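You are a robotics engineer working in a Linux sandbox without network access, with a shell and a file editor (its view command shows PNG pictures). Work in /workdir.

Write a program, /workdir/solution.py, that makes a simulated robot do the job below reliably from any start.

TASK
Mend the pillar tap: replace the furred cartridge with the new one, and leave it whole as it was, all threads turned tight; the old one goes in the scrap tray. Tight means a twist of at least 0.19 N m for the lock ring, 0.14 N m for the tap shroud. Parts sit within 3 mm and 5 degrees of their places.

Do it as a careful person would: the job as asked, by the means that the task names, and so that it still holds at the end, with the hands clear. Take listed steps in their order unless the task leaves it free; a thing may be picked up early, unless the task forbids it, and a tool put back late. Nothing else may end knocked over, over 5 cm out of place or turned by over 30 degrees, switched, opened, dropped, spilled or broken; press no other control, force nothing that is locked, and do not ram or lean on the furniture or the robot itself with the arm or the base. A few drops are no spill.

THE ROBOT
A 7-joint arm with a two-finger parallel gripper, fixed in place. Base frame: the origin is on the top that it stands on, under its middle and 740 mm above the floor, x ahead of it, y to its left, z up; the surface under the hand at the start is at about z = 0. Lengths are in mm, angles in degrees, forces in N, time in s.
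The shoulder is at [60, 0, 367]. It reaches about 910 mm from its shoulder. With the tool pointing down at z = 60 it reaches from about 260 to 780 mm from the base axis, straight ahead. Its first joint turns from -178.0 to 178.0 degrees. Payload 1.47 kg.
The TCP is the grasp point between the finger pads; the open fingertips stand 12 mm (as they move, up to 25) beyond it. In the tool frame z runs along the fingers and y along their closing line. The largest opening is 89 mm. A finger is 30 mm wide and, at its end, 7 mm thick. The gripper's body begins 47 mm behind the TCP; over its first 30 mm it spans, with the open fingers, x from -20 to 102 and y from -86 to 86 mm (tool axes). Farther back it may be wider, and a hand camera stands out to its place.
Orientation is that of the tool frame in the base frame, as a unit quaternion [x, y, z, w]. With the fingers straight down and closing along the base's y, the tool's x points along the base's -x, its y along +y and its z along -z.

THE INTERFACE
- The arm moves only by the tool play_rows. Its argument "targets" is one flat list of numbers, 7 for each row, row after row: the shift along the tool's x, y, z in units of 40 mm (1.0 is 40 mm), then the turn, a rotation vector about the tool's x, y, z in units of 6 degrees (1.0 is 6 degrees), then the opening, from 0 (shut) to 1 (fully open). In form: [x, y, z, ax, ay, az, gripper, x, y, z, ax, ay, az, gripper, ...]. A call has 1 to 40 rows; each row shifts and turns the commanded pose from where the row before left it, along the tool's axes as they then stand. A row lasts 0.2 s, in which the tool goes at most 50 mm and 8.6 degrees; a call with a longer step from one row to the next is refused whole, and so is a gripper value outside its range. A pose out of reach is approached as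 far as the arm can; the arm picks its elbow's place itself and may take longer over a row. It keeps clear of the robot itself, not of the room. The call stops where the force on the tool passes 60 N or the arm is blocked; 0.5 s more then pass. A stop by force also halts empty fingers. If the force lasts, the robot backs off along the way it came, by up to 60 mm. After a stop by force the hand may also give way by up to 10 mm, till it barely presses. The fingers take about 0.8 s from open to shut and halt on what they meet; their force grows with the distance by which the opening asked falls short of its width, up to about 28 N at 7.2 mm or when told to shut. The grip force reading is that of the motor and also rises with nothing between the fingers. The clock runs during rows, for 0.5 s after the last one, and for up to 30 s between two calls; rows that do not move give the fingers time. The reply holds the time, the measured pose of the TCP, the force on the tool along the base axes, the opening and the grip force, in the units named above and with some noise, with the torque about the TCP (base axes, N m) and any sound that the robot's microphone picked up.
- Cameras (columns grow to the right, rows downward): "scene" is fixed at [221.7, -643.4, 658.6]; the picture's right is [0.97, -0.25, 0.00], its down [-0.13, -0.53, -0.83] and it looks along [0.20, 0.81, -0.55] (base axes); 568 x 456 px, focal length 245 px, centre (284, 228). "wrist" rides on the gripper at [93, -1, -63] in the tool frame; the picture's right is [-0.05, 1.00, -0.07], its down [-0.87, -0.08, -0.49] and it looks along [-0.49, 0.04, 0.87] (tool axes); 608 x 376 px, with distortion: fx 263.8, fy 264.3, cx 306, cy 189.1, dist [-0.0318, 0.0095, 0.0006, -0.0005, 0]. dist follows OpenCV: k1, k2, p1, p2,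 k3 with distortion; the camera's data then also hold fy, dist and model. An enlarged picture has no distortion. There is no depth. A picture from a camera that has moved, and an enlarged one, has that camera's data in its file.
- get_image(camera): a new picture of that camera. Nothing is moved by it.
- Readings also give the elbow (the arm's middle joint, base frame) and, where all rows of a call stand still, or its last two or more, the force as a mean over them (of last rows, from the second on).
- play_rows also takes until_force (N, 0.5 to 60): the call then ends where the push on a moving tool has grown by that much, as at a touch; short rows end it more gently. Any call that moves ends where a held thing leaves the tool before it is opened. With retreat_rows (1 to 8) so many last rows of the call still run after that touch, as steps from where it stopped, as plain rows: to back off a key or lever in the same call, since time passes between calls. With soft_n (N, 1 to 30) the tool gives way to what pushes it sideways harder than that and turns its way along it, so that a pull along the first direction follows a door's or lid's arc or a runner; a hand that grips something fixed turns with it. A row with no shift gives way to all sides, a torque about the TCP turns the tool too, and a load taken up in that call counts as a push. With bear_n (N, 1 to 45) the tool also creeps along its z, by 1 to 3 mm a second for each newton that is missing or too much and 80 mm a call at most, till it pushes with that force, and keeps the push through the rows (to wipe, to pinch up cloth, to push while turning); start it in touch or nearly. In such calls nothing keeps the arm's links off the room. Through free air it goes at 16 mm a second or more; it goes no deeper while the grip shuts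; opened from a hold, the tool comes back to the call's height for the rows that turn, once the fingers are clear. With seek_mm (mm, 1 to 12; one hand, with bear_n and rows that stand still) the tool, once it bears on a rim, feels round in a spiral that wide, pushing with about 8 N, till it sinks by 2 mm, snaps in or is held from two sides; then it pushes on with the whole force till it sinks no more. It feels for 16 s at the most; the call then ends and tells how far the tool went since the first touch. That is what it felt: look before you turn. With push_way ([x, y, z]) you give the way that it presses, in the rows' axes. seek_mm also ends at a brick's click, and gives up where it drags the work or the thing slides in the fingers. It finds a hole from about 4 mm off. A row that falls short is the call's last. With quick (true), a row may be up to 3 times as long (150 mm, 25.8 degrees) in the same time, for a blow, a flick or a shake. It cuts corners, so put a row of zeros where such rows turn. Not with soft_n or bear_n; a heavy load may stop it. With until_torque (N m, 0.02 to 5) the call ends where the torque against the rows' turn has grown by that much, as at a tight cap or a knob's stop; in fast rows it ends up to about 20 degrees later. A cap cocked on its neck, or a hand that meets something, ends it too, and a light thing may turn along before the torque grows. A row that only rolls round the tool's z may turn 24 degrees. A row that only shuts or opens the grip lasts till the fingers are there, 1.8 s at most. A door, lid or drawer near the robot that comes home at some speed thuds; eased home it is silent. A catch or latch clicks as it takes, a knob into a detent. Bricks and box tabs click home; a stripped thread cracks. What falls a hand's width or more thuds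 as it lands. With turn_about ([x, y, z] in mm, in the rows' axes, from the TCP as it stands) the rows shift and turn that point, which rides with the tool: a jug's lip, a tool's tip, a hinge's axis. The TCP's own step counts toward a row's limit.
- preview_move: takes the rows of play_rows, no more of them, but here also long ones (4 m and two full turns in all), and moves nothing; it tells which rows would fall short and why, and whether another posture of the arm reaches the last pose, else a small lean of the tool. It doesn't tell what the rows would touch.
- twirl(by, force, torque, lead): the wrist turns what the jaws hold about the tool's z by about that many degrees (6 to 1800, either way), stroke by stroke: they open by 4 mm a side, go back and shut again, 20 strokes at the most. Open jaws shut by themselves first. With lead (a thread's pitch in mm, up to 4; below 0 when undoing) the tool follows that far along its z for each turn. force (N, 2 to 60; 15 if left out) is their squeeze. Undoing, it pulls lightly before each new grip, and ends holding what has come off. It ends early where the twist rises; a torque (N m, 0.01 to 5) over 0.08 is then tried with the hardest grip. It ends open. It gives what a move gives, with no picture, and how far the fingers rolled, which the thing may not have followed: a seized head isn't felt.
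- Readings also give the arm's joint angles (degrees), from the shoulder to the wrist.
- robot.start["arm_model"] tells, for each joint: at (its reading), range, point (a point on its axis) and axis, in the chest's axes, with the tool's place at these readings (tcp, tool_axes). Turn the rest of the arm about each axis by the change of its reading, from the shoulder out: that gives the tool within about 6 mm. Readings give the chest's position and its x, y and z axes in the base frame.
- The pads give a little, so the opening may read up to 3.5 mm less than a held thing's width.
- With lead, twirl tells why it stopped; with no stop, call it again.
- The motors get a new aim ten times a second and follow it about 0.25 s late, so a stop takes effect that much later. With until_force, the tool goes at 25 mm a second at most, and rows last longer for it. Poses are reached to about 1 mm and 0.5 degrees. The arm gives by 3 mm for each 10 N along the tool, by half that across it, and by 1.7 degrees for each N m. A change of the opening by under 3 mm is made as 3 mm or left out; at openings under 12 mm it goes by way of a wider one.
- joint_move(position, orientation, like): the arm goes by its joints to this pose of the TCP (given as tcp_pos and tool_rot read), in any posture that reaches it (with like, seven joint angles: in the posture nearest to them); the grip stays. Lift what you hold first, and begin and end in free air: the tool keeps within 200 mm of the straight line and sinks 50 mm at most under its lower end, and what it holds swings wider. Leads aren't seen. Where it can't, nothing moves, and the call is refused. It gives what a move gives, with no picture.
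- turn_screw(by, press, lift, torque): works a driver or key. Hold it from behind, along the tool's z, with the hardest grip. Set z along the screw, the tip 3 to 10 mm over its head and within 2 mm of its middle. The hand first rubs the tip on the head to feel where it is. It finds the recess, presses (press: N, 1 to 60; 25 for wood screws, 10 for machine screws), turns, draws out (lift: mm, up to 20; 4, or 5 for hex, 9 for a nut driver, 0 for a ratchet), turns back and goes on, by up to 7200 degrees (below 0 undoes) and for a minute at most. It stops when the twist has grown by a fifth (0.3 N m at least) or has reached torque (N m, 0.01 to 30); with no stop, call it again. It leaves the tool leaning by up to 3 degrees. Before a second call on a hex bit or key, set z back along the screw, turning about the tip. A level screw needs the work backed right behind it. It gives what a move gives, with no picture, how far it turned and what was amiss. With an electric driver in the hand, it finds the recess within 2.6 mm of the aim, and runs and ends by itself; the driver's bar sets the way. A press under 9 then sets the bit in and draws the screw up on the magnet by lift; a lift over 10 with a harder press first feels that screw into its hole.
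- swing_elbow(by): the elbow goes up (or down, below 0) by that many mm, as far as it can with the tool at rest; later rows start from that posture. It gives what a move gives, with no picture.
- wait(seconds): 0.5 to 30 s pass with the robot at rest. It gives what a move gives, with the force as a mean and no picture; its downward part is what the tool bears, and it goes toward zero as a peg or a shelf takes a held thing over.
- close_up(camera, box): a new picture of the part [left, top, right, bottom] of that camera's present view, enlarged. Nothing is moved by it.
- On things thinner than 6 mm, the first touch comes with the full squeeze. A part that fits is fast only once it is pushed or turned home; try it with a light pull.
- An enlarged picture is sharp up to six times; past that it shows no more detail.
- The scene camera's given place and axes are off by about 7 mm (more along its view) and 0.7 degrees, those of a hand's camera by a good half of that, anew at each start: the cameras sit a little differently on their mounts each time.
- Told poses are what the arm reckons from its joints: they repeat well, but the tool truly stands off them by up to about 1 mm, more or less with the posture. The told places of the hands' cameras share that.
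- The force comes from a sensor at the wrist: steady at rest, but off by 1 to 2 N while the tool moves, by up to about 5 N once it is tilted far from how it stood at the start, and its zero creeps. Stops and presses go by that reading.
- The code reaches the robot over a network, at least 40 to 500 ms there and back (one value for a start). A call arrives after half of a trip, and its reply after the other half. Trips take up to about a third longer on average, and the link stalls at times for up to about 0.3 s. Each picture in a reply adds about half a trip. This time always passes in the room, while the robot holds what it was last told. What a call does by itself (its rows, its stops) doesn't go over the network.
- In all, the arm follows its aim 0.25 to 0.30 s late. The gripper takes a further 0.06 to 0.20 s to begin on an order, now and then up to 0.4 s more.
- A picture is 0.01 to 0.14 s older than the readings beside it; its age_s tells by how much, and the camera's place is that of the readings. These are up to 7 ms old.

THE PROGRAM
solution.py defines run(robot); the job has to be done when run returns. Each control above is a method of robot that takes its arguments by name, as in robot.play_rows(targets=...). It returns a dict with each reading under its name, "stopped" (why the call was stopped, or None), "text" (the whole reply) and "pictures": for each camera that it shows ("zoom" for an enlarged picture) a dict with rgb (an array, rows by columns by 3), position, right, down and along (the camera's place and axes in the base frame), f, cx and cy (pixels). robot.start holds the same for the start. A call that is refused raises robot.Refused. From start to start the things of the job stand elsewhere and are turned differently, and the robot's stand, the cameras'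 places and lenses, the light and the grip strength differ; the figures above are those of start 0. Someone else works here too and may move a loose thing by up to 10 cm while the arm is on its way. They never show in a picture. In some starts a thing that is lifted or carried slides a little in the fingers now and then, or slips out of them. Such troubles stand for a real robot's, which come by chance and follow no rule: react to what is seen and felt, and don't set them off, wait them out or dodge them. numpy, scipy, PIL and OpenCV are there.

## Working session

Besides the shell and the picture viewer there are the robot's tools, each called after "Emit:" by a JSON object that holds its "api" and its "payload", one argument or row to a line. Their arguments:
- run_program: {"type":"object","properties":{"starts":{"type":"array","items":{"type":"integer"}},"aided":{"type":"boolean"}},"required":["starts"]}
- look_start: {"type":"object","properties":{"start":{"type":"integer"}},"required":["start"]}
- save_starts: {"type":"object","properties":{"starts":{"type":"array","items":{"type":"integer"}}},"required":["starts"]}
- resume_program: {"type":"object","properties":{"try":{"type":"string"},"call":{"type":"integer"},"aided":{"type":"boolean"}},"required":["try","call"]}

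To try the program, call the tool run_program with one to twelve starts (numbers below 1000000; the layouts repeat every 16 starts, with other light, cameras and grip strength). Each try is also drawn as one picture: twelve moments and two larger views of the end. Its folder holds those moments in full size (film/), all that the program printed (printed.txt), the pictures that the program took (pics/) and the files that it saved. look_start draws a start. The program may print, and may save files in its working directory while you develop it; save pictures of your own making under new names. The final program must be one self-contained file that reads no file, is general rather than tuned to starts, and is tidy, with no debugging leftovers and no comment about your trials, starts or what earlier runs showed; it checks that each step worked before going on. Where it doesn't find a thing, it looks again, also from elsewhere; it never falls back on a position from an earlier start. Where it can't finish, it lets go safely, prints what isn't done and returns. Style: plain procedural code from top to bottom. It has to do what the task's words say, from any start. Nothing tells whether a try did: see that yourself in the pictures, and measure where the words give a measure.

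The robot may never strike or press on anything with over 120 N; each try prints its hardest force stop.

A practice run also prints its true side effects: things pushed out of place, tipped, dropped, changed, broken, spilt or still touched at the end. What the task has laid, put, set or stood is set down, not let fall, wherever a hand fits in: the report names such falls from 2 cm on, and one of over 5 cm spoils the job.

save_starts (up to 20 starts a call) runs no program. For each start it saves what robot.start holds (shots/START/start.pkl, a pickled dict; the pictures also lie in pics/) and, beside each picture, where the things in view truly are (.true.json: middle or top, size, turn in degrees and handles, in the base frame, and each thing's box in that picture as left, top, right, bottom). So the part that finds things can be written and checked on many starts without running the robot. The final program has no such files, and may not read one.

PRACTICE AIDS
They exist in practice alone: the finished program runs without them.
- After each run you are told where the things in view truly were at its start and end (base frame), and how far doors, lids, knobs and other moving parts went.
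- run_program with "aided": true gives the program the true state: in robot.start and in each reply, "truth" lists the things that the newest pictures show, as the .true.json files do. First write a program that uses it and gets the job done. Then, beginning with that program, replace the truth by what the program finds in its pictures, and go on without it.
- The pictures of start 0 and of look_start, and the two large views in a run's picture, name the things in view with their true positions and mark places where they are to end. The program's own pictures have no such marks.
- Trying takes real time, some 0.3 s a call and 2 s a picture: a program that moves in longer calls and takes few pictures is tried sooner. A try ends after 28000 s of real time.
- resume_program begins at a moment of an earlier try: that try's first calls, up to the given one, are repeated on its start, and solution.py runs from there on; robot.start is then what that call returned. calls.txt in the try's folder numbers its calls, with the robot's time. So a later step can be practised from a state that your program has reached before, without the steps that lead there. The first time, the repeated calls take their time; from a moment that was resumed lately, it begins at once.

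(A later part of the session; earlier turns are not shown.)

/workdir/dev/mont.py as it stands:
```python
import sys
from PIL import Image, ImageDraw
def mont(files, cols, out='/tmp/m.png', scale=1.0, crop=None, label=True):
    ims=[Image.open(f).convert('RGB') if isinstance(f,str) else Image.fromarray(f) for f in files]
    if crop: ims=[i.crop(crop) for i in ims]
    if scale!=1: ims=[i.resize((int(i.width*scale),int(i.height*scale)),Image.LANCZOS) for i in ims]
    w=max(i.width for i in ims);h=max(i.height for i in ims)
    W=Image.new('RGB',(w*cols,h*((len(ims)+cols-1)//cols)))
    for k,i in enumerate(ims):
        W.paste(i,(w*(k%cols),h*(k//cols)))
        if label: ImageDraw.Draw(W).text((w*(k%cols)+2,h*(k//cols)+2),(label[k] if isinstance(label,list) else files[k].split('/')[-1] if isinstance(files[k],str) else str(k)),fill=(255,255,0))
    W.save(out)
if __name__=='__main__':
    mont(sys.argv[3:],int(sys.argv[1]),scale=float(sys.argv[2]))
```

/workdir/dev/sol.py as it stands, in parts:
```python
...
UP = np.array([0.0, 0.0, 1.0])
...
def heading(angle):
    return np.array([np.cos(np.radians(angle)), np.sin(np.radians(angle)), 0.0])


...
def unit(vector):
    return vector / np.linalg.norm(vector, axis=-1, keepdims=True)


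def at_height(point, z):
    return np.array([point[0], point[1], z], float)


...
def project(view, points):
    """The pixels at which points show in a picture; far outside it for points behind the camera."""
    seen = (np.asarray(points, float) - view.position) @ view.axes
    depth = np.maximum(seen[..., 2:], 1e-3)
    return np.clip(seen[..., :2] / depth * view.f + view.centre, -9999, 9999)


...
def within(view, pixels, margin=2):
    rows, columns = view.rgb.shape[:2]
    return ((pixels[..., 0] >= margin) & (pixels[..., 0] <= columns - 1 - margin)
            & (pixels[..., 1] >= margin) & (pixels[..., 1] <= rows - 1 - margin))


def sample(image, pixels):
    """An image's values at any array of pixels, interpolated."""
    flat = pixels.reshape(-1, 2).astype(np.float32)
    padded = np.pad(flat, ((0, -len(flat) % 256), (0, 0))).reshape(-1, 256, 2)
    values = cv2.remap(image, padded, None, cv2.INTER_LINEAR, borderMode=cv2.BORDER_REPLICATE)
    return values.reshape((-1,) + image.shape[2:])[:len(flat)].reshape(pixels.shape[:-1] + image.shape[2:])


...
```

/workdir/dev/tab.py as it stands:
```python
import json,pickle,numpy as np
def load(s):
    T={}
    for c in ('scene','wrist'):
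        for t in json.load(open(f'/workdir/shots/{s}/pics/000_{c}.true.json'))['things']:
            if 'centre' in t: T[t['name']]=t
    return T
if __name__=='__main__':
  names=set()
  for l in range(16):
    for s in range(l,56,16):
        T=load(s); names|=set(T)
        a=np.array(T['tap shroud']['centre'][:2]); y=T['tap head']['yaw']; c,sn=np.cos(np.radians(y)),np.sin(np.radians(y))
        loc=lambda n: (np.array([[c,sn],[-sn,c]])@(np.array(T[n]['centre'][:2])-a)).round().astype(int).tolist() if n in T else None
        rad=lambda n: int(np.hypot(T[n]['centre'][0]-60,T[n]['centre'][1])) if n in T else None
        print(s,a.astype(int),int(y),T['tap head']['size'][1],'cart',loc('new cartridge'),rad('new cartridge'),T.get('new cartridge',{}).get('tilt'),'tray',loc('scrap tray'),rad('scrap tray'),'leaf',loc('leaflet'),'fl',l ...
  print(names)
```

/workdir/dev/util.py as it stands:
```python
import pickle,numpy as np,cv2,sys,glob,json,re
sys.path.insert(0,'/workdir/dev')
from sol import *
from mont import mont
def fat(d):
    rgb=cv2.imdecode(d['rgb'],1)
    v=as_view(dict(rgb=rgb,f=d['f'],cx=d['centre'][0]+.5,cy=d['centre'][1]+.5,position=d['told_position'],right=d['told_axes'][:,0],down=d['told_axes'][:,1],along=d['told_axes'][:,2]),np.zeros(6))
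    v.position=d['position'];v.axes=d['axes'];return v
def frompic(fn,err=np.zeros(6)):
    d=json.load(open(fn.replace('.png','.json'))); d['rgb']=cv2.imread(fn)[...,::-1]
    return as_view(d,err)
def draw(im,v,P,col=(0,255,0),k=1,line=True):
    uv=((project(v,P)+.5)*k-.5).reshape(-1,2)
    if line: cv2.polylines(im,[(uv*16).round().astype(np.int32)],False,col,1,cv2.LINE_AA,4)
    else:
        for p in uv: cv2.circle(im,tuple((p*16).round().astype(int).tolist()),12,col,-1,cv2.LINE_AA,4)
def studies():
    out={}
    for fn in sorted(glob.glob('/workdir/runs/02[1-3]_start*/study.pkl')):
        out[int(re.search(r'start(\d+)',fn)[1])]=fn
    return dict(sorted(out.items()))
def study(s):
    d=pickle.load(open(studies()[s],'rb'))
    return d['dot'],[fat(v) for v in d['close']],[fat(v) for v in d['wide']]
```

View /tmp/m.png

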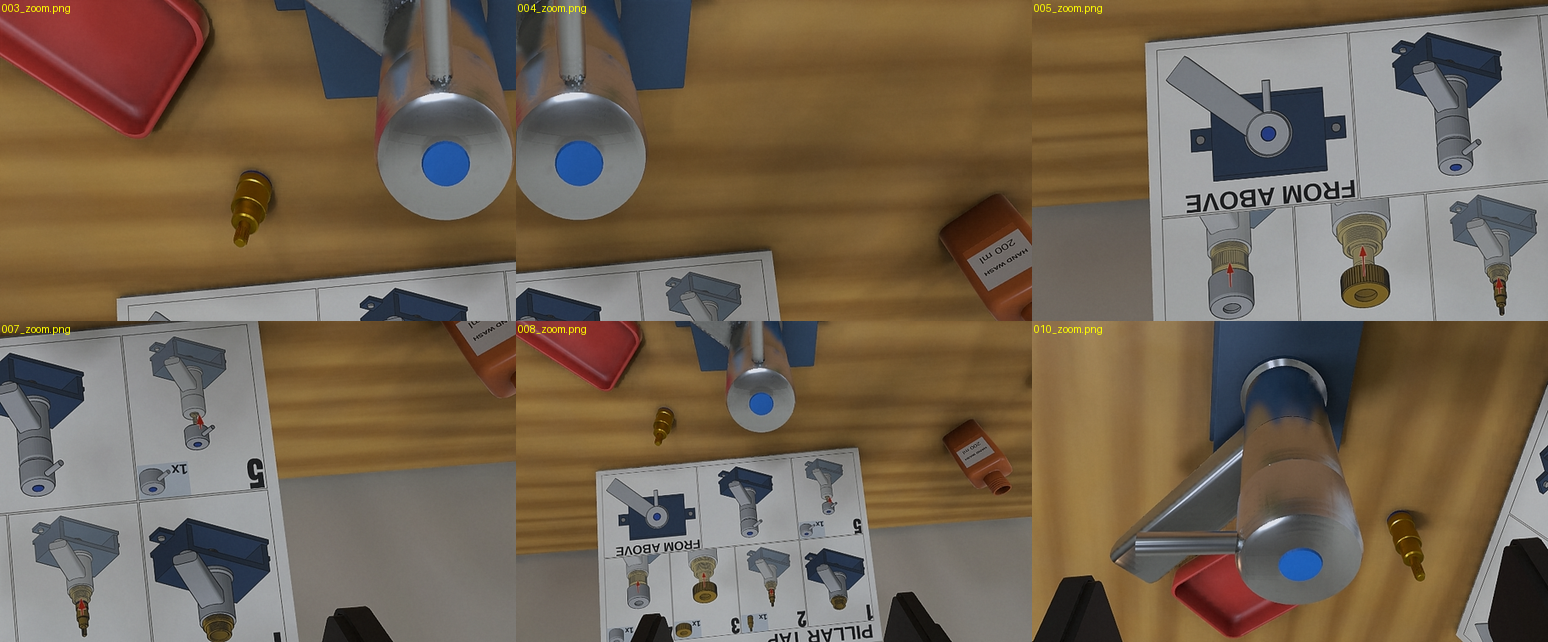

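```bash
cd /workdir
cat > dev/t.py <<'E'
from util import *
from tab import load
ims=[]
sel=[int(a) for a in sys.argv[1:]]
for st in sel:
    dot,close,wide=study(st); T=load(st); h=T['tap head']
    s=(h['foot_top_z'][1]-T['new cartridge']['foot_top_z'][0])/179.6
    foot=dot-UP*179.6*s; lever=h['yaw']-90
    P=np.array([foot+heading(lever+a)*r for a in range(-100,101,5) for r in range(90,220,10)])
    for v in wide[::2]:
        px=project(v,P); t=sample(v.tint,px[within(v,px)]); m=np.median(t,0)
        d=v.tint-m; u=unit(m)
        al=d@u/np.linalg.norm(m); ac=d@np.array([-u[1],u[0]])
        print(st,m.round(2),end=' ')
        wood=(np.abs(ac)<0.07)&(al>-0.3)&(al<0.35)
        im=v.rgb.copy(); im[wood]=im[wood]//3+np.array([0,0,120],np.uint8)
        ims.append(im)
    print()
mont(ims,6,scale=.45)
E
python dev/t.py 0 1 2 4 5 6 7 8 11 12 13 19 25 36 42 46
```

```text
0 [ 0.27 -0.52] 0 [ 0.23 -0.4 ] 0 [ 0.23 -0.41] 
1 [ 0.11 -0.55] 1 [ 0.08 -0.4 ] 1 [ 0.09 -0.43] 
2 [ 0.29 -0.56] 2 [ 0.27 -0.47] 2 [ 0.26 -0.46] 
4 [ 0.28 -0.22] 4 [ 0.25 -0.19] 4 [ 0.24 -0.18] 
5 [ 0.16 -0.33] 5 [ 0.15 -0.26] 5 [ 0.15 -0.26] 
6 [ 0.17 -0.41] 6 [ 0.16 -0.39] 6 [ 0.17 -0.47] 
7 [ 0.24 -0.33] 7 [ 0.23 -0.3 ] 7 [ 0.26 -0.36] 
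8 [ 0.19 -0.31] 8 [ 0.18 -0.26] 8 [ 0.18 -0.27] 
11 [ 0.07 -0.28] 11 [ 0.06 -0.27] 11 [ 0.08 -0.34] 
12 [ 0.13 -0.22] 12 [ 0.13 -0.22] 12 [ 0.15 -0.26] 
13 [ 0.23 -0.81] 13 [ 0.21 -0.65] 13 [ 0.22 -0.69] 
19 [ 0.25 -0.21] 19 [ 0.24 -0.21] 19 [ 0.27 -0.24] 
25 [ 0.2  -0.24] 25 [ 0.19 -0.21] 25 [ 0.23 -0.29] 
36 [ 0.29 -0.28] 36 [ 0.26 -0.23] 36 [ 0.25 -0.22] 
42 [ 0.13 -0.4 ] 42 [ 0.12 -0.38] 42 [ 0.13 -0.46] 
46 [ 0.32 -0.16] 46 [ 0.32 -0.17] 46 [ 0.35 -0.19] 
```

View /tmp/m.png

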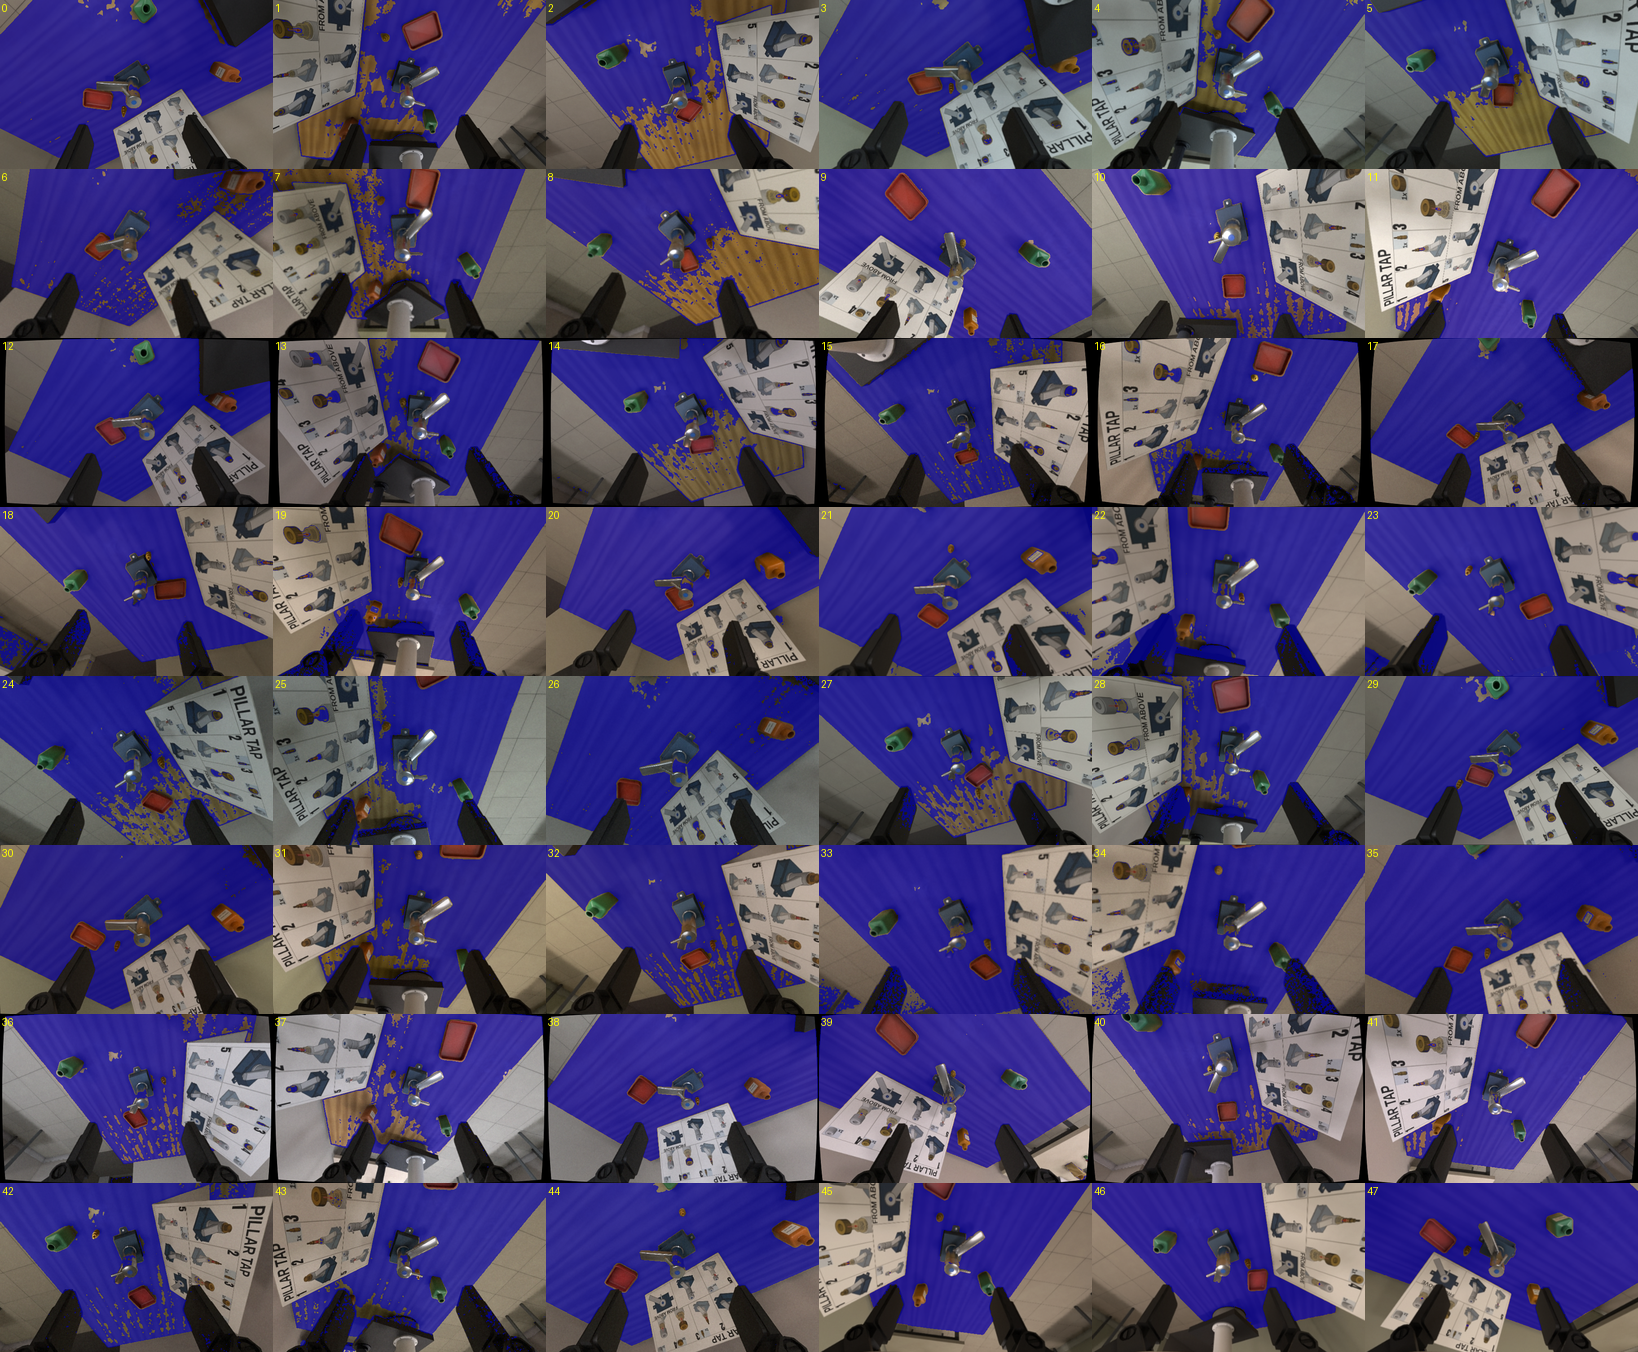

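```bash
cd /workdir && cat > dev/t.py <<'E'
from util import *
from tab import load
def wood_mask(v,P):
    px=project(v,P); px=px[within(v,px)]
    m=np.median(sample(v.tint,px),0); lum=np.median(sample(v.light[...,1],px))
    lit=v.light.max(-1)>lum-0.65
    pale=lit&((v.tint-m)@unit(m)<-0.4*np.linalg.norm(m))
    grey=np.median(v.tint[pale],0)
    u=m-grey; d=v.tint-grey
    al=d@u/(u@u); ac=d@unit(np.array([-u[1],u[0]]))
    wood=lit&(np.abs(ac)<0.05+0.03*al)&(al>0.55)&(al<1.9)
    return wood,lit,al,ac,grey
ims=[]
sel=[int(a) for a in sys.argv[1:]]
for st in sel:
    dot,close,wide=study(st); T=load(st); h=T['tap head']
    s=(h['foot_top_z'][1]-T['new cartridge']['foot_top_z'][0])/179.6
    foot=dot-UP*179.6*s; lever=h['yaw']-90
    P=np.array([foot+heading(lever+a)*r for a in range(-100,101,5) for r in range(90,220,10)])
    print(st,end=' ')
    for k,v in enumerate(wide):
        wood,lit,al,ac,grey=wood_mask(v,P)
        c=project(v,np.array(T['new cartridge']['centre'])-UP*8); t=project(v,at_height(T['scrap tray']['centre'],foot[2]+4)) if 'scrap tray' in T else c*0
        if k==0: print(grey.round(2),end=' ')
        print('c(%.1f %.2f)'%(sample(al,c),sample(ac,c)) if within(v,c) else '-','t(%.1f %.2f)'%(sample(al,t),sample(ac,t)) if within(v,t) else '-',end=' ')
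        im=v.rgb.copy(); im[wood]=im[wood]//3+np.array([0,0,120],np.uint8); im[~lit]=(0,90,0)
        if k in (2,4): ims.append(im)
    print()
mont(ims,6,scale=.42)
E
python dev/t.py 0 1 2 4 5 6 7 8 11 12 13 19 25 42 46
```

```text
0 [ 0.07 -0.11] c(3.1 -0.32) t(1.0 0.83) c(3.2 -0.36) t(1.0 0.76) c(4.5 -0.62) t(0.7 0.53) c(4.4 -0.57) t(1.3 0.73) c(3.4 -0.37) t(1.4 0.81) 
1 [-0.06 -0.01] c(2.0 0.12) t(1.2 0.67) c(2.6 0.12) t(1.1 0.64) c(2.4 0.04) t(0.7 0.47) c(2.4 0.01) t(1.0 0.54) c(3.0 0.04) t(1.4 0.62) 
2 [ 0.06 -0.09] c(-0.1 -0.03) - c(2.9 -0.24) - c(3.0 -0.26) - c(2.3 -0.24) - c(3.9 -0.33) - 
4 [ 0.04 -0.05] c(2.8 -0.75) t(2.7 0.39) c(2.2 -0.64) t(3.0 0.38) c(2.0 -0.53) t(3.5 0.35) c(-0.2 0.03) t(3.0 0.36) c(-0.3 0.04) t(2.4 0.30) 
5 [ 0.07 -0.04] c(0.8 0.09) - c(3.6 -0.09) - c(4.2 -0.12) - c(3.0 -0.13) - c(4.7 -0.14) - 
6 [ 0.08 -0.09] c(4.2 -0.05) - c(5.6 -0.08) - c(3.3 -0.07) - c(3.5 -0.06) - c(3.7 0.06) - 
7 [ 0.1  -0.13] c(4.7 -0.46) t(3.0 0.45) c(5.5 -0.45) t(1.7 0.36) c(6.9 -0.60) t(3.2 0.41) c(1.9 -0.02) t(2.5 0.45) c(5.4 -0.51) t(0.4 0.07) 
8 [ 0.08 -0.08] c(3.7 -0.07) - c(4.5 -0.05) - c(5.4 -0.06) - c(5.9 -0.05) - c(5.4 -0.13) - 
11 [-0.04 -0.03] c(6.8 -0.28) - c(3.7 -0.15) - c(6.2 -0.26) - c(5.3 -0.22) - c(-2.9 -0.37) - 
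12 [ 0.01 -0.06] c(6.1 -0.52) - c(8.4 -0.83) - - - c(6.7 -0.74) - c(5.0 -0.44) - 
13 [ 0.08 -0.23] c(2.1 0.25) - c(1.7 0.27) - c(1.7 0.17) - c(2.9 0.26) - c(2.3 0.28) - 
19 [ 0.09 -0.1 ] c(5.1 -0.78) - c(4.9 -0.75) - c(3.6 -0.60) - c(4.4 -0.70) - c(4.2 -0.63) - 
25 [ 0.01 -0.  ] c(2.9 -0.15) - c(2.2 -0.16) - c(3.1 -0.15) - c(2.7 -0.12) - c(2.5 -0.10) - 
42 [ 0.08 -0.09] c(4.1 0.22) - c(4.5 0.23) - c(0.5 0.06) - c(3.3 0.24) - c(2.5 0.19) - 
46 [ 0.09 -0.14] c(1.6 -0.89) - c(1.8 -1.01) t(3.4 0.19) c(2.8 -1.15) t(3.3 0.29) c(0.1 -0.04) t(2.8 0.35) c(2.6 -1.07) t(2.9 0.32) 
```

View /tmp/m.png

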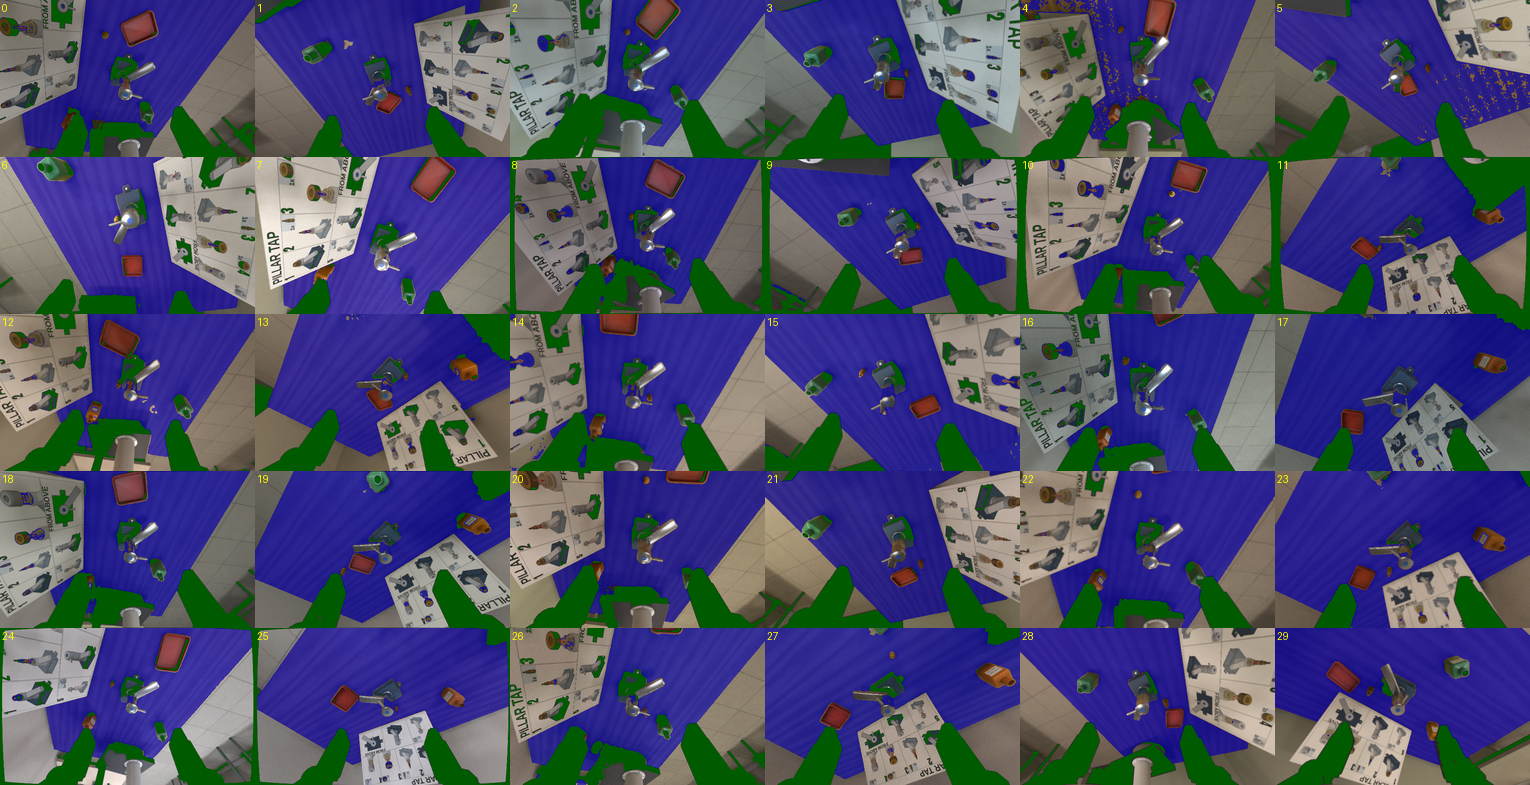

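```bash
cd /workdir && cat dev/base.py | head -70; for f in e8 e9 e10 e11 e12; do echo "--- $f"; cat dev/$f.py; done | cut -c1-220
```

```text
import numpy as np, cv2, pickle
from scipy.spatial.transform import Rotation as Rot

S = {}

def note(r):
    if 'tcp_pos' in r:
        S['r'] = r
    return r

def pose(r=None):
    r = r or S['r']
    return np.array(r['tcp_pos'], float), Rot.from_quat(r['tool_rot']).as_matrix()

def down(yaw, tilt=0.0):
    """tool pointing down; camera sits on the side -(cos yaw, sin yaw); tilt>0 leans tool z toward +yaw dir"""
    R = Rot.from_euler('z', yaw, degrees=True).as_matrix() @ np.diag([-1., 1., -1.])
    return R @ Rot.from_euler('y', -tilt, degrees=True).as_matrix()

def rows_to(p0, R0, p1, R1, g, step=40., turn=7.):
    rv = Rot.from_matrix(R0.T @ R1).as_rotvec(degrees=True)
    n = int(max(1, np.ceil(np.linalg.norm(p1 - p0) / step), np.ceil(np.linalg.norm(rv) / turn)))
    out = []
    for i in range(n):
        Ri = R0 @ Rot.from_rotvec(rv * i / n, degrees=True).as_matrix()
        out.append([*(Ri.T @ (p1 - p0) / n / 40), *(rv / n / 6), g])
    return out

def play(rows, **kw):
    for i in range(0, len(rows), 40):
        r = note(S['robot'].play_rows(targets=[float(v) for row in rows[i:i + 40] for v in row], **kw))
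        if 'out of reach' in r['text'] or (r['stopped'] and not kw):
            raise RuntimeError(r['text'])
        if r['stopped']:
            break
    return r

def show(tag, r=None):
    r = r or S['r']
    p, R = pose(r)
    extra = [l for l in r['text'].split('\n') if l.split(':')[0] not in ('t','tcp_pos','tool_rot','wrist_force','wrist_torque','width','finger_force','joint angles','elbow','chest position','chest axes',"joints allow a turn about the tool's z of")]
    print(tag, 't', r['t'], 'p', p, 'yaw %.1f' % np.degrees(np.arctan2(-R[1,0], -R[0,0])), 'z', R[:,2].round(3), 'F', r['wrist_force'], 'T', r['wrist_torque'], 'w', r['width'], 'ff', r['finger_force'], 'J', np.round(r['joint angles']).astype(int), (r['stopped'] or '')[:60], [e for e in extra if not e.startswith('stopped')] or '')

def go(p, R=None, g=None, step=40., turn=7., **kw):
    p0, R0 = pose()
    if g is not None: S['g'] = g
    return play(rows_to(p0, R0, np.array(p, float), R0 if R is None else R, S['g'], step, turn), **kw)

def project(cam, P):
    d = np.atleast_2d(P) - cam['position']
    x = d @ cam['right'] / (d @ cam['along']); y = d @ cam['down'] / (d @ cam['along'])
    if 'dist' in cam:
        k1, k2, p1, p2, k3 = cam['dist']
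        r2 = x * x + y * y
        k = 1 + k1 * r2 + k2 * r2 ** 2 + k3 * r2 ** 3
        x, y = x * k + 2 * p1 * x * y + p2 * (r2 + 2 * x * x), y * k + p1 * (r2 + 2 * y * y) + 2 * p2 * x * y
    return np.stack([cam['f'] * x + cam['cx'], cam.get('fy', cam['f']) * y + cam['cy']], -1)

def init(robot):
    S['robot'] = robot; note(robot.start); S['g'] = 1.0; S['n'] = 0
    r = robot.start
    if 'wrist' not in r.get('pictures', {}):
        r = note(robot.get_image(camera='wrist'))
    c = r['pictures']['wrist']
    p, R = pose()
    S['cam'] = dict(c, position=R.T @ (c['position'] - p), right=R.T @ c['right'], down=R.T @ c['down'], along=R.T @ c['along'])

def wrist_now():
    p, R = pose(); c = S['cam']
    return dict(c, position=p + R @ c['position'], right=R @ c['right'], down=R @ c['down'], along=R @ c['along'])
--- e8
def run(robot):
    init(robot); S['g'] = 0
    X, Y = 468.4, 88.8
    S['names'] = ['lock ring', 'new cartridge']
    play([[0,0,-2/40,0,0,0,0]]*4 + still()); brief('relax')
    grip(0.4)
    fetch([569.3, -71], 29.7, 0.6)
    go([X, Y, 225], down(150))
    fine([X, Y, 200], down(260))
    zoom([X, Y, 160], 35)
    S['names'] = ['lock ring']
    play([[0,0,1.5/40,0,0,0,0]]*36, until_force=4); brief('on')
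    zoom([X, Y, 135], 30)
    doup(1.5, 0.55, X, Y)
    grip(0.55); p, R = pose(); go(p, down(170)); go(p, down(260)); grip(0, 3)
    for i in range(16):
        play([[0,0,0,0,0,5/6,0]]*2); brief(' t')
    zoom([X, Y, 135], 30)
--- e9
def run(robot):
    init(robot); S['g'] = 0
    X, Y = 468.4, 88.8
    grip(0.55); fine([X, Y, 147], down(260)); grip(0, 3)
    curve('lock ring', 3, 18)
    grip(0.55); grip(0, 3)
    curve('lock ring', -3, 24)
    grip(0.55); fine([X, Y, 147], down(260))
    note(robot.twirl(by=360, lead=1.5, force=25, torque=0.3)); brief('twirl'); print(tyaw('lock ring'))
    grip(0, 3)
    curve('lock ring', -3, 6)
    curve('lock ring', 3, 9)
    grip(0.55)
--- e10
def run(robot):
    init(robot); S['g'] = 0.55
    X, Y = 468.4, 88.8
    S['names'] = ['tap shroud']
    fetch([489.2, -61], 33, 0.7)
    go([X, Y, 225], down(150))
    fine([X, Y, 205], down(260))
    play([[0,0,1.5/40,0,0,0,0]]*40, until_force=4); brief('on')
    play([[0,0,1/40,0,0,0,0]]*10, until_force=4); brief('on')
    zoom([X, Y, 135], 30)
    doup(1.5, 0.65, X, Y)
    grip(0.65); p, R = pose(); go(p, down(170)); fine([X, Y, 144], down(260)); grip(0, 3)
    curve('tap shroud', 3, 20)
    grip(0.65)
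    S['names'] = ['tap head', 'new cartridge']
    fetch([407.4, -61.7], 33, 0.75)
    fine([X, Y, 204], down(87))
    zoom([X, Y, 165], 40)
    for i in range(16):
        play([[0,0,1/40,0,0,0,0]]*2 + still()); brief(' in')
        if S['r']['wrist_force'][2] > 25: break
    zoom([X, Y, 165], 40)
    play([[0,0,-1/40,0,0,0,0]]*4)
    grip(0.7); grip(0, 3)
    zoom([X, Y, 165], 40)
    curve('tap head', 1, 8)
    zoom([X, Y, 165], 40)
    grip(0.7); go([X, Y, 260])
--- e11
def run(robot):
    init(robot); S['g'] = 0
    print(tyaw('lock ring'))
    curve('lock ring', 2, 20)
--- e12
def run(robot):
    init(robot); S['g'] = 0
    X, Y = 468.4, 88.8
    S['names'] = ['tap head', 'new cartridge']
    for i in range(9):
        play([[0,0,1/40,0,0,0,0]]*2 + still()); brief(' in'); print(truth('tap head')['foot_top_z'])
        if S['r']['wrist_force'][2] > 45: break
    play([[0,0,-1/40,0,0,0,0]]*int(S['r']['wrist_force'][2]*0.4)); brief('relax')
    grip(0.7); grip(0, 3)
    zoom([X, Y, 165], 40)
    curve('tap head', 1, 8)
    zoom([X, Y, 165], 40)
    for i in range(5):
        play([[0,0,-1/40,0,0,0,0]] + still()); brief(' pull')
    grip(0.7); go([X, Y, 260])
```

```bash
cd /workdir && sed -n 70,200p dev/base.py | cut -c1-200; cat dev/e7.py | cut -c1-200; grep -h " in \|pull\| on " runs/01[12]_start0/printed.txt | cut -c1-190 | head -50
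```

```text
    return dict(c, position=p + R @ c['position'], right=R @ c['right'], down=R @ c['down'], along=R @ c['along'])

def zoom(P, half, tag=None):
    c = wrist_now()
    u, v = project(c, np.array(P, float))[0]
    h = half * c['f'] / ((np.array(P) - c['position']) @ c['along'])
    box = [int(max(0, u - h)), int(max(0, v - h)), int(min(608, u + h)), int(min(376, v + h))]
    r = note(S['robot'].close_up(camera='wrist', box=box))
    z = r['pictures']['zoom']
    if 'truth' in r: print('  truth', [(t['name'],t['centre'],t['size'],t['yaw'],t['tilt'],t['foot_top_z']) for t in r['truth'] if 'centre' in t and t['name'].split()[-1] not in ('tray','flask','leafl
    if tag:
        pickle.dump(dict(r), open(tag + '.pkl', 'wb'))
    return z

def truth(name, r=None):
    r = r or S['r']
    t = r['truth']
    t = t['things'] if isinstance(t, dict) else t
    return [x for x in t if x['name'] == name and 'centre' in x][0]

def grip(g, n=1):
    S['g'] = g
    return play([[0,0,0,0,0,0,g]] * n)

def fine(P, R, g=None, step=40.):
    """arrive from 4 mm above, with one correction"""
    P = np.array(P, float)
    if g is not None: S['g'] = g
    p0, R0 = pose()
    a = P + [0, 0, 8]
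    play(rows_to(p0, R0, a, R, S['g'], step) + rows_to(a, R, a - [0, 0, 3], R, S['g']))
    p0, R0 = pose()
    a = P + [0, 0, 2.4]
    return play(rows_to(p0, R0, a, R, S['g']) + rows_to(a, R, P, R, S['g']))

def brief(tag):
    r = S['r']; p, R = pose()
    extra = [l[:90] for l in r['text'].split('\n') if l.split(':')[0] not in ('t','tcp_pos','tool_rot','wrist_force','wrist_torque','width','finger_force','joint angles','elbow','chest position','ches
    print(tag, p, 'y%.1f' % np.degrees(np.arctan2(-R[1,0], -R[0,0])), 'F', r['wrist_force'], 'T', r['wrist_torque'][2], 'w', r['width'], *extra)

def still(n=3):
    return [[0,0,0,0,0,0,S['g']]] * n

def park(P, z, yaw=80, w=0.75):
    p, R = pose()
    go([p[0], p[1], 225], R, step=15)
    if S['r']['joint angles'][6] < 0: play([[0,0,0,0,0,20/6,S['g']]]*7)
    go([P[0], P[1], 225], down(yaw))
    fine([P[0], P[1], z + 5], down(yaw))
    play([[0,0,1/40,0,0,0,S['g']]]*15, until_force=3); brief('touch')
    grip(w)
    go([P[0], P[1], 80], down(yaw), step=20)
    zoom([P[0], P[1], 20], 35)
    go([P[0], P[1], 225], down(yaw))

def undo(pitch, w, X, Y):
    for k in range(12):
        grip(0, 3); brief('grip')
        if k == 0:
            for j in range(5):
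                play([[0,0,0,0,0,-2/6,0]]); brief(' brk')
            play([[0,0,-pitch*10/360/40,0,0,-10/6,0]]*17)
        else:
            play([[0,0,-pitch*15/360/40,0,0,-15/6,0]]*12)
        brief(' turn')
        play([[0,0,-2/40,0,0,0,0]] + still()); brief(' pull')
        zoom([X, Y, 130], 30)
        if S['r']['wrist_force'][2] > -2:
            play([[0,0,-2/40,0,0,0,0]] + still()); brief(' pull')
            if S['r']['wrist_force'][2] > -2:
                return
            play([[0,0,2/40,0,0,0,0]])
        play([[0,0,2/40,0,0,0,0]])
        grip(w)
        play([[0,0,0,0,0,20/6,S['g']]]*9)

def fetch(P, z, w, yaw=80):
    p, R = pose()
    go([p[0], p[1], 225], R, step=15)
    if S['r']['joint angles'][6] < 0: play([[0,0,0,0,0,20/6,S['g']]]*7)
    go([P[0], P[1], 225], down(yaw), w)
    fine([P[0], P[1], z], down(yaw))
    grip(0, 3); brief('grip')
    go([P[0], P[1], 225], down(yaw), step=20)

def doup(pitch, w, X, Y):
    for k in range(10):
        r = play([[0,0,0,0,0,10/6,0]]*18, bear_n=4, until_torque=0.1); brief(' turn')
        zoom([X, Y, 130], 30)
        if r['stopped']: break
        grip(w)
        play([[0,0,0,0,0,-20/6,S['g']]]*9)
        grip(0, 3)

def tyaw(name):
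    r = S['robot'].close_up(camera='wrist', box=[230,150,390,370])
    t = truth(name, r)
    return t['yaw'], t['centre'], t['tilt']

def curve(name, d, n):
    out = []
    for i in range(n):
        r = play([[0,0,0,0,0,d/6,0]]); p, R = pose()
        out.append((round(float(np.degrees(np.arctan2(-R[1,0], -R[0,0])))), r['wrist_torque'][2], truth(name)['yaw'], *([r['heard']] if 'heard' in r else [])))
    print(out)
def run(robot):
    init(robot); S['g'] = 0.4
    X, Y = 468.5, 88.8
    S['names'] = ['furred cartridge', 'new cartridge']
    fine([X, Y, 161.5], down(80), step=10)
    grip(0, 3); brief('grip')
    for i in range(6):
        play([[0,0,-2/40,0,0,0,0]] + still()); brief(' pull')
    go([X, Y, 215], step=5); brief('out')
    zoom([X, Y, 185], 35)
    go([652, 56, 215], down(122)); fine([652, 56, 72], down(122))
    play([[0,0,1/40,0,0,0,0]]*15, until_force=3); brief('touch')
    grip(0.4); go([652, 56, 130], down(122), step=20)
    zoom([652, 56, 30], 60)
    go([652, 56, 215], down(122))
    go([X + 10, Y + 60, 215], down(80))
    zoom([X, Y, 125], 22)
    go([X, Y, 190], down(80))
    zoom([X, Y, 125], 22)
    go([614, 179, 215], down(100))
    go([614, 179, 100], down(100))
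    zoom([614, 179, 32], 35)
    fine([614.3, 179, 61], down(100), step=10)
    grip(0, 3); brief('grip')
    go([614, 179, 215], down(100), step=20)
    zoom([614, 179, 185], 35)
    fine([X, Y, 200], down(80))
    zoom([X, Y, 150], 35)
    for i in range(12):
        play([[0,0,1/40,0,0,0,0]]*4 + still(), until_force=15); brief(' in')
        if S['r']['stopped']: break
    zoom([X, Y, 140], 30)
    play(still(10), bear_n=30); brief('bear')
    zoom([X, Y, 140], 30)
 pull [468.2  88.6 160.9] y80.0 F [2.3, 1.2, -7.5] T 0.0 w 16.0
 pull [467.9  88.5 161.1] y80.0 F [4.5, 1.6, -12.9] T 0.0 w 16.0
 pull [467.8  88.5 161.2] y80.0 F [3.5, 1.9, -14.3] T 0.01 w 16.0
 pull [467.5  88.3 162. ] y79.9 F [4.9, 0.3, -17.7] T -0.01 w 16.0
 pull [467.3  88.3 163.9] y79.9 F [4.8, 0.1, -19.6] T -0.01 w 16.0
 pull [466.9  88.  166.7] y79.9 F [4.8, 0.0, -18.8] T 0.0 w 16.4
touch [652.7  55.9  66.1] y122.0 F [0.4, 0.2, 0.5] T 0.0 w 16.0 stopped in row 10: the force on the tool changed by as much as was asked; the commanded po
 in [468.3  89.9 196.2] y79.8 F [-0.1, 0.2, -0.4] T -0.01 w 16.0
 in [468.4  89.3 192.4] y79.8 F [-0.3, -0.3, -0.7] T 0.0 w 16.0
 in [468.8  89.7 188.7] y79.8 F [-0.1, -0.1, 1.5] T 0.01 w 16.0
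 in [469.5  90.1 187.1] y79.8 F [-1.9, -0.7, 7.0] T 0.0 w 16.0
 in [469.4  90.5 184.4] y79.8 F [-2.2, -0.2, 10.0] T -0.01 w 16.0
 in [470.1  90.2 182.8] y79.8 F [-3.9, 0.0, 14.5] T -0.01 w 16.0
 in [470.   90.2 178.3] y79.8 F [-2.9, 0.0, 13.9] T 0.0 w 16.0
 in [470.3  90.4 174.5] y79.8 F [-4.8, 0.4, 15.2] T 0.0 w 16.0
 in [470.1  90.2 170.2] y79.8 F [-5.3, -0.1, 15.0] T 0.0 w 16.0
 in [469.9  90.1 166.4] y79.8 F [-4.7, -0.4, 14.9] T 0.0 w 16.0
 in [469.7  90.  161.8] y79.8 F [-5.0, -0.3, 14.9] T 0.0 w 16.0
 in [469.9  90.  160.4] y79.8 F [-7.7, -0.6, 20.7] T -0.01 w 16.0
on [468.3  88.6 155.6] y-100.1 F [0.0, -0.1, 0.4] T -0.02 w 37.2 stopped in row 31: the force on the tool changed by as much as was asked; the commanded po
 turn [468.6  89.1 143.3] y-106.8 F [-0.4, 0.2, 0.5] T -0.01 w 37.2 stopped in row 3: the torque grew by the amount asked; the commanded pose is now the measu
```

```bash
cd /workdir && python dev/mont.py 3 0.8 $(ls runs/011_start0/pics/*zoom.png | head -9)
```

```text
(no output)
```

View /tmp/m.png

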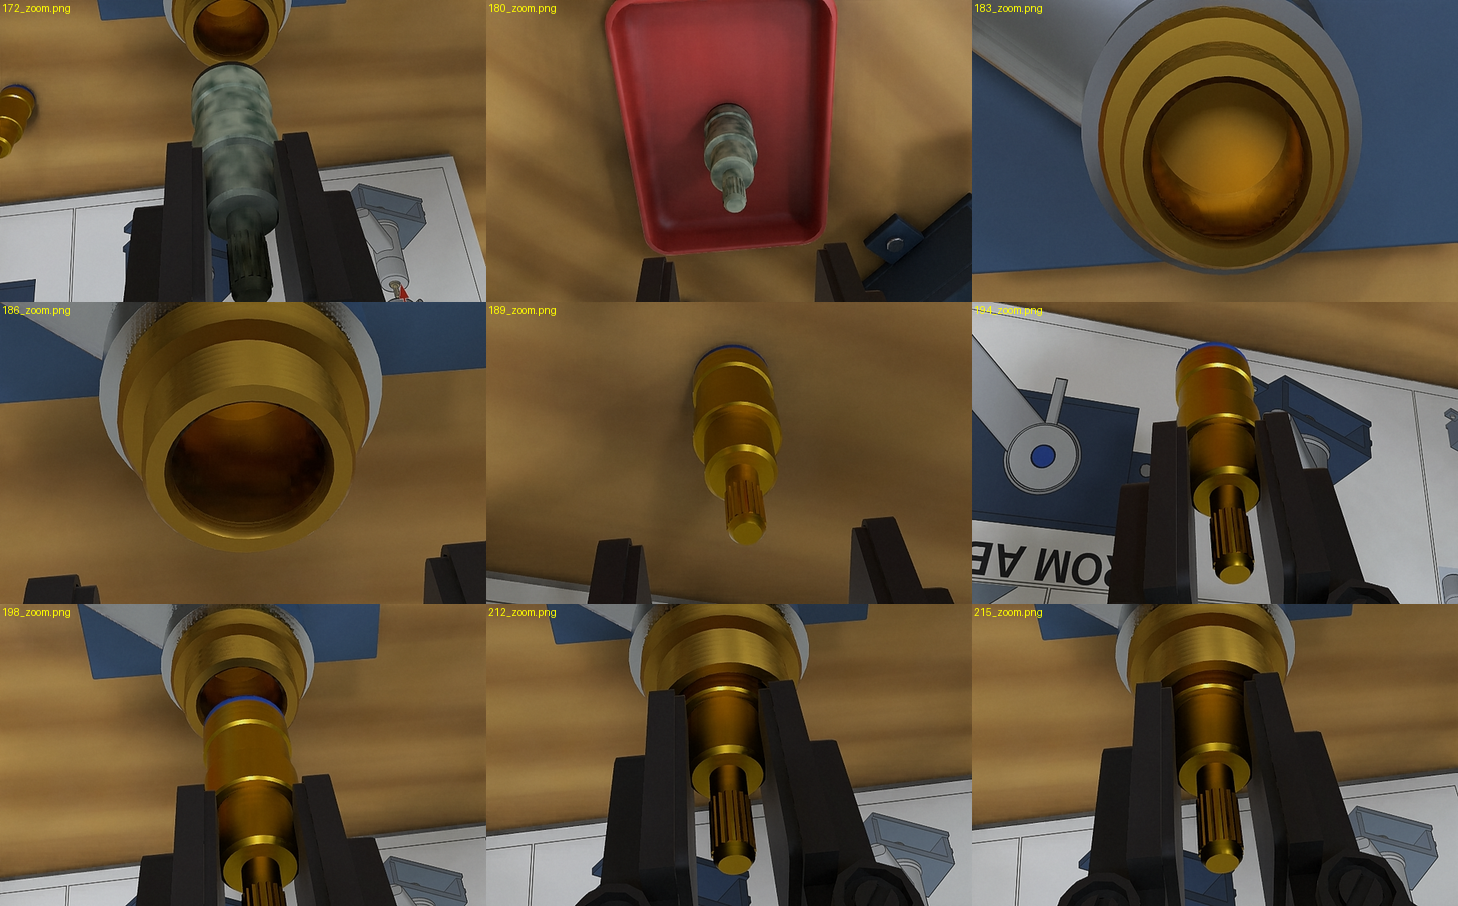

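```bash
cd /workdir && grep -h "^\[(" runs/01[3-8]_start0/printed.txt | cut -c1-420 | head -8; grep -h "twirl" runs/01*/printed.txt | cut -c1-300 | head -3; cat runs/023_start36/calls.txt | tail -3 | cut -c1-200
```

```text
[(-103, 0.02, 172.0), (-106, 0.03, 169.0), (-109, -0.01, 166.0), (-112, 0.02, 163.0), (-115, 0.01, 160.0), (-118, 0.05, 157.0), (-121, 0.06, 154.0), (-124, 0.06, 152.0), (-127, 0.08, 148.0), (-130, 0.1, 146.0), (-133, 0.14, 143.0), (-135, 0.15, 140.0), (-139, 0.18, 137.0), (-141, 0.18, 134.0), (-144, 0.2, 131.0), (-148, 0.17, 131.0), (-151, 0.09, 131.0), (-154, 0.29, 131.0)]
[(-151, -0.17, 134.0), (-148, -0.2, 137.0), (-145, -0.18, 140.0), (-142, -0.14, 143.0), (-139, -0.11, 146.0), (-136, -0.1, 149.0), (-133, -0.08, 152.0), (-130, -0.05, 155.0), (-127, -0.02, 158.0), (-124, -0.03, 161.0), (-121, -0.01, 164.0), (-118, -0.02, 167.0), (-115, -0.01, 170.0), (-112, -0.02, 173.0), (-109, -0.02, 176.0), (-106, -0.01, 179.0), (-103, -0.02, -178.0), (-100, 0.0, -175.0), (-97, -0.01, -172.0), (-9
[(150, -0.18, 134.0), (153, -0.17, 137.0), (156, -0.16, 140.0), (159, -0.14, 143.0), (162, -0.11, 146.0), (165, -0.1, 149.0)]
[(162, 0.11, 147.0), (159, 0.13, 144.0), (156, 0.15, 141.0), (153, 0.15, 138.0), (150, 0.17, 135.0), (147, 0.18, 132.0), (145, 0.63, 131.0), (142, 0.61, 131.0), (139, 0.5, 131.0)]
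[(-102, 0.14, 61.0), (-105, 0.16, 58.0), (-108, 0.19, 55.0), (-111, 0.2, 52.0), (-114, 0.22, 49.0), (-117, 0.23, 46.0), (-120, 0.35, 43.0), (-123, 0.64, 43.0), (-125, 0.85, 43.0), (-128, 0.63, 43.0), (-131, 0.61, 43.0), (-135, 0.51, 43.0), (-138, 0.4, 43.0), (-141, 0.36, 43.0), (-144, 0.3, 44.0), (-147, 0.22, 44.0), (-150, 0.37, 43.0), (-152, 0.73, 43.0), (-156, 0.74, 43.0), (-159, 0.67, 43.0)]
[(86, -0.01, -2.0), (85, 0.0, -3.0), (84, 0.0, -4.0), (83, -0.01, -5.0), (82, 0.03, -6.0), (81, -0.01, -7.0), (80, 0.0, -8.0), (79, -0.01, -9.0)]
[(-101, 0.31, -10.0), (-103, 0.3, -10.0), (-105, 0.26, -10.0), (-107, 0.21, -10.0), (-109, 0.18, -10.0), (-112, 0.08, -10.0), (-114, 0.19, -10.0), (-115, 0.52, -10.0), (-116, 0.66, -10.0), (-119, 0.49, -10.0), (-121, 0.49, -10.0), (-123, 0.48, -10.0), (-125, 0.43, -10.0), (-127, 0.37, -10.0), (-129, 0.33, -10.0), (-131, 0.34, -10.0), (-133, 0.27, -10.0), (-135, 0.25, -10.0), (-138, 0.17, -10.0), (-140, 0.14, -10.0)]
[(84, 0.17, 5.0), (84, 0.38, 5.0), (83, 0.55, 5.0), (82, 0.7, 5.0), (81, 0.61, 5.0), (80, 0.65, 5.0), (79, 0.72, 5.0), (78, 0.75, 5.0)]
twirl [468.6  88.9 146.2] y147.1 F [-0.5, -0.1, 0.1] T 0.01 w 55.6 fingers rolled: 102.0 strokes: 3 stopped: the twist at the wrist rose to the torque asked for
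46 55.4 s play_rows
47 59.5 s play_rows
48 60.4 s play_rows
```

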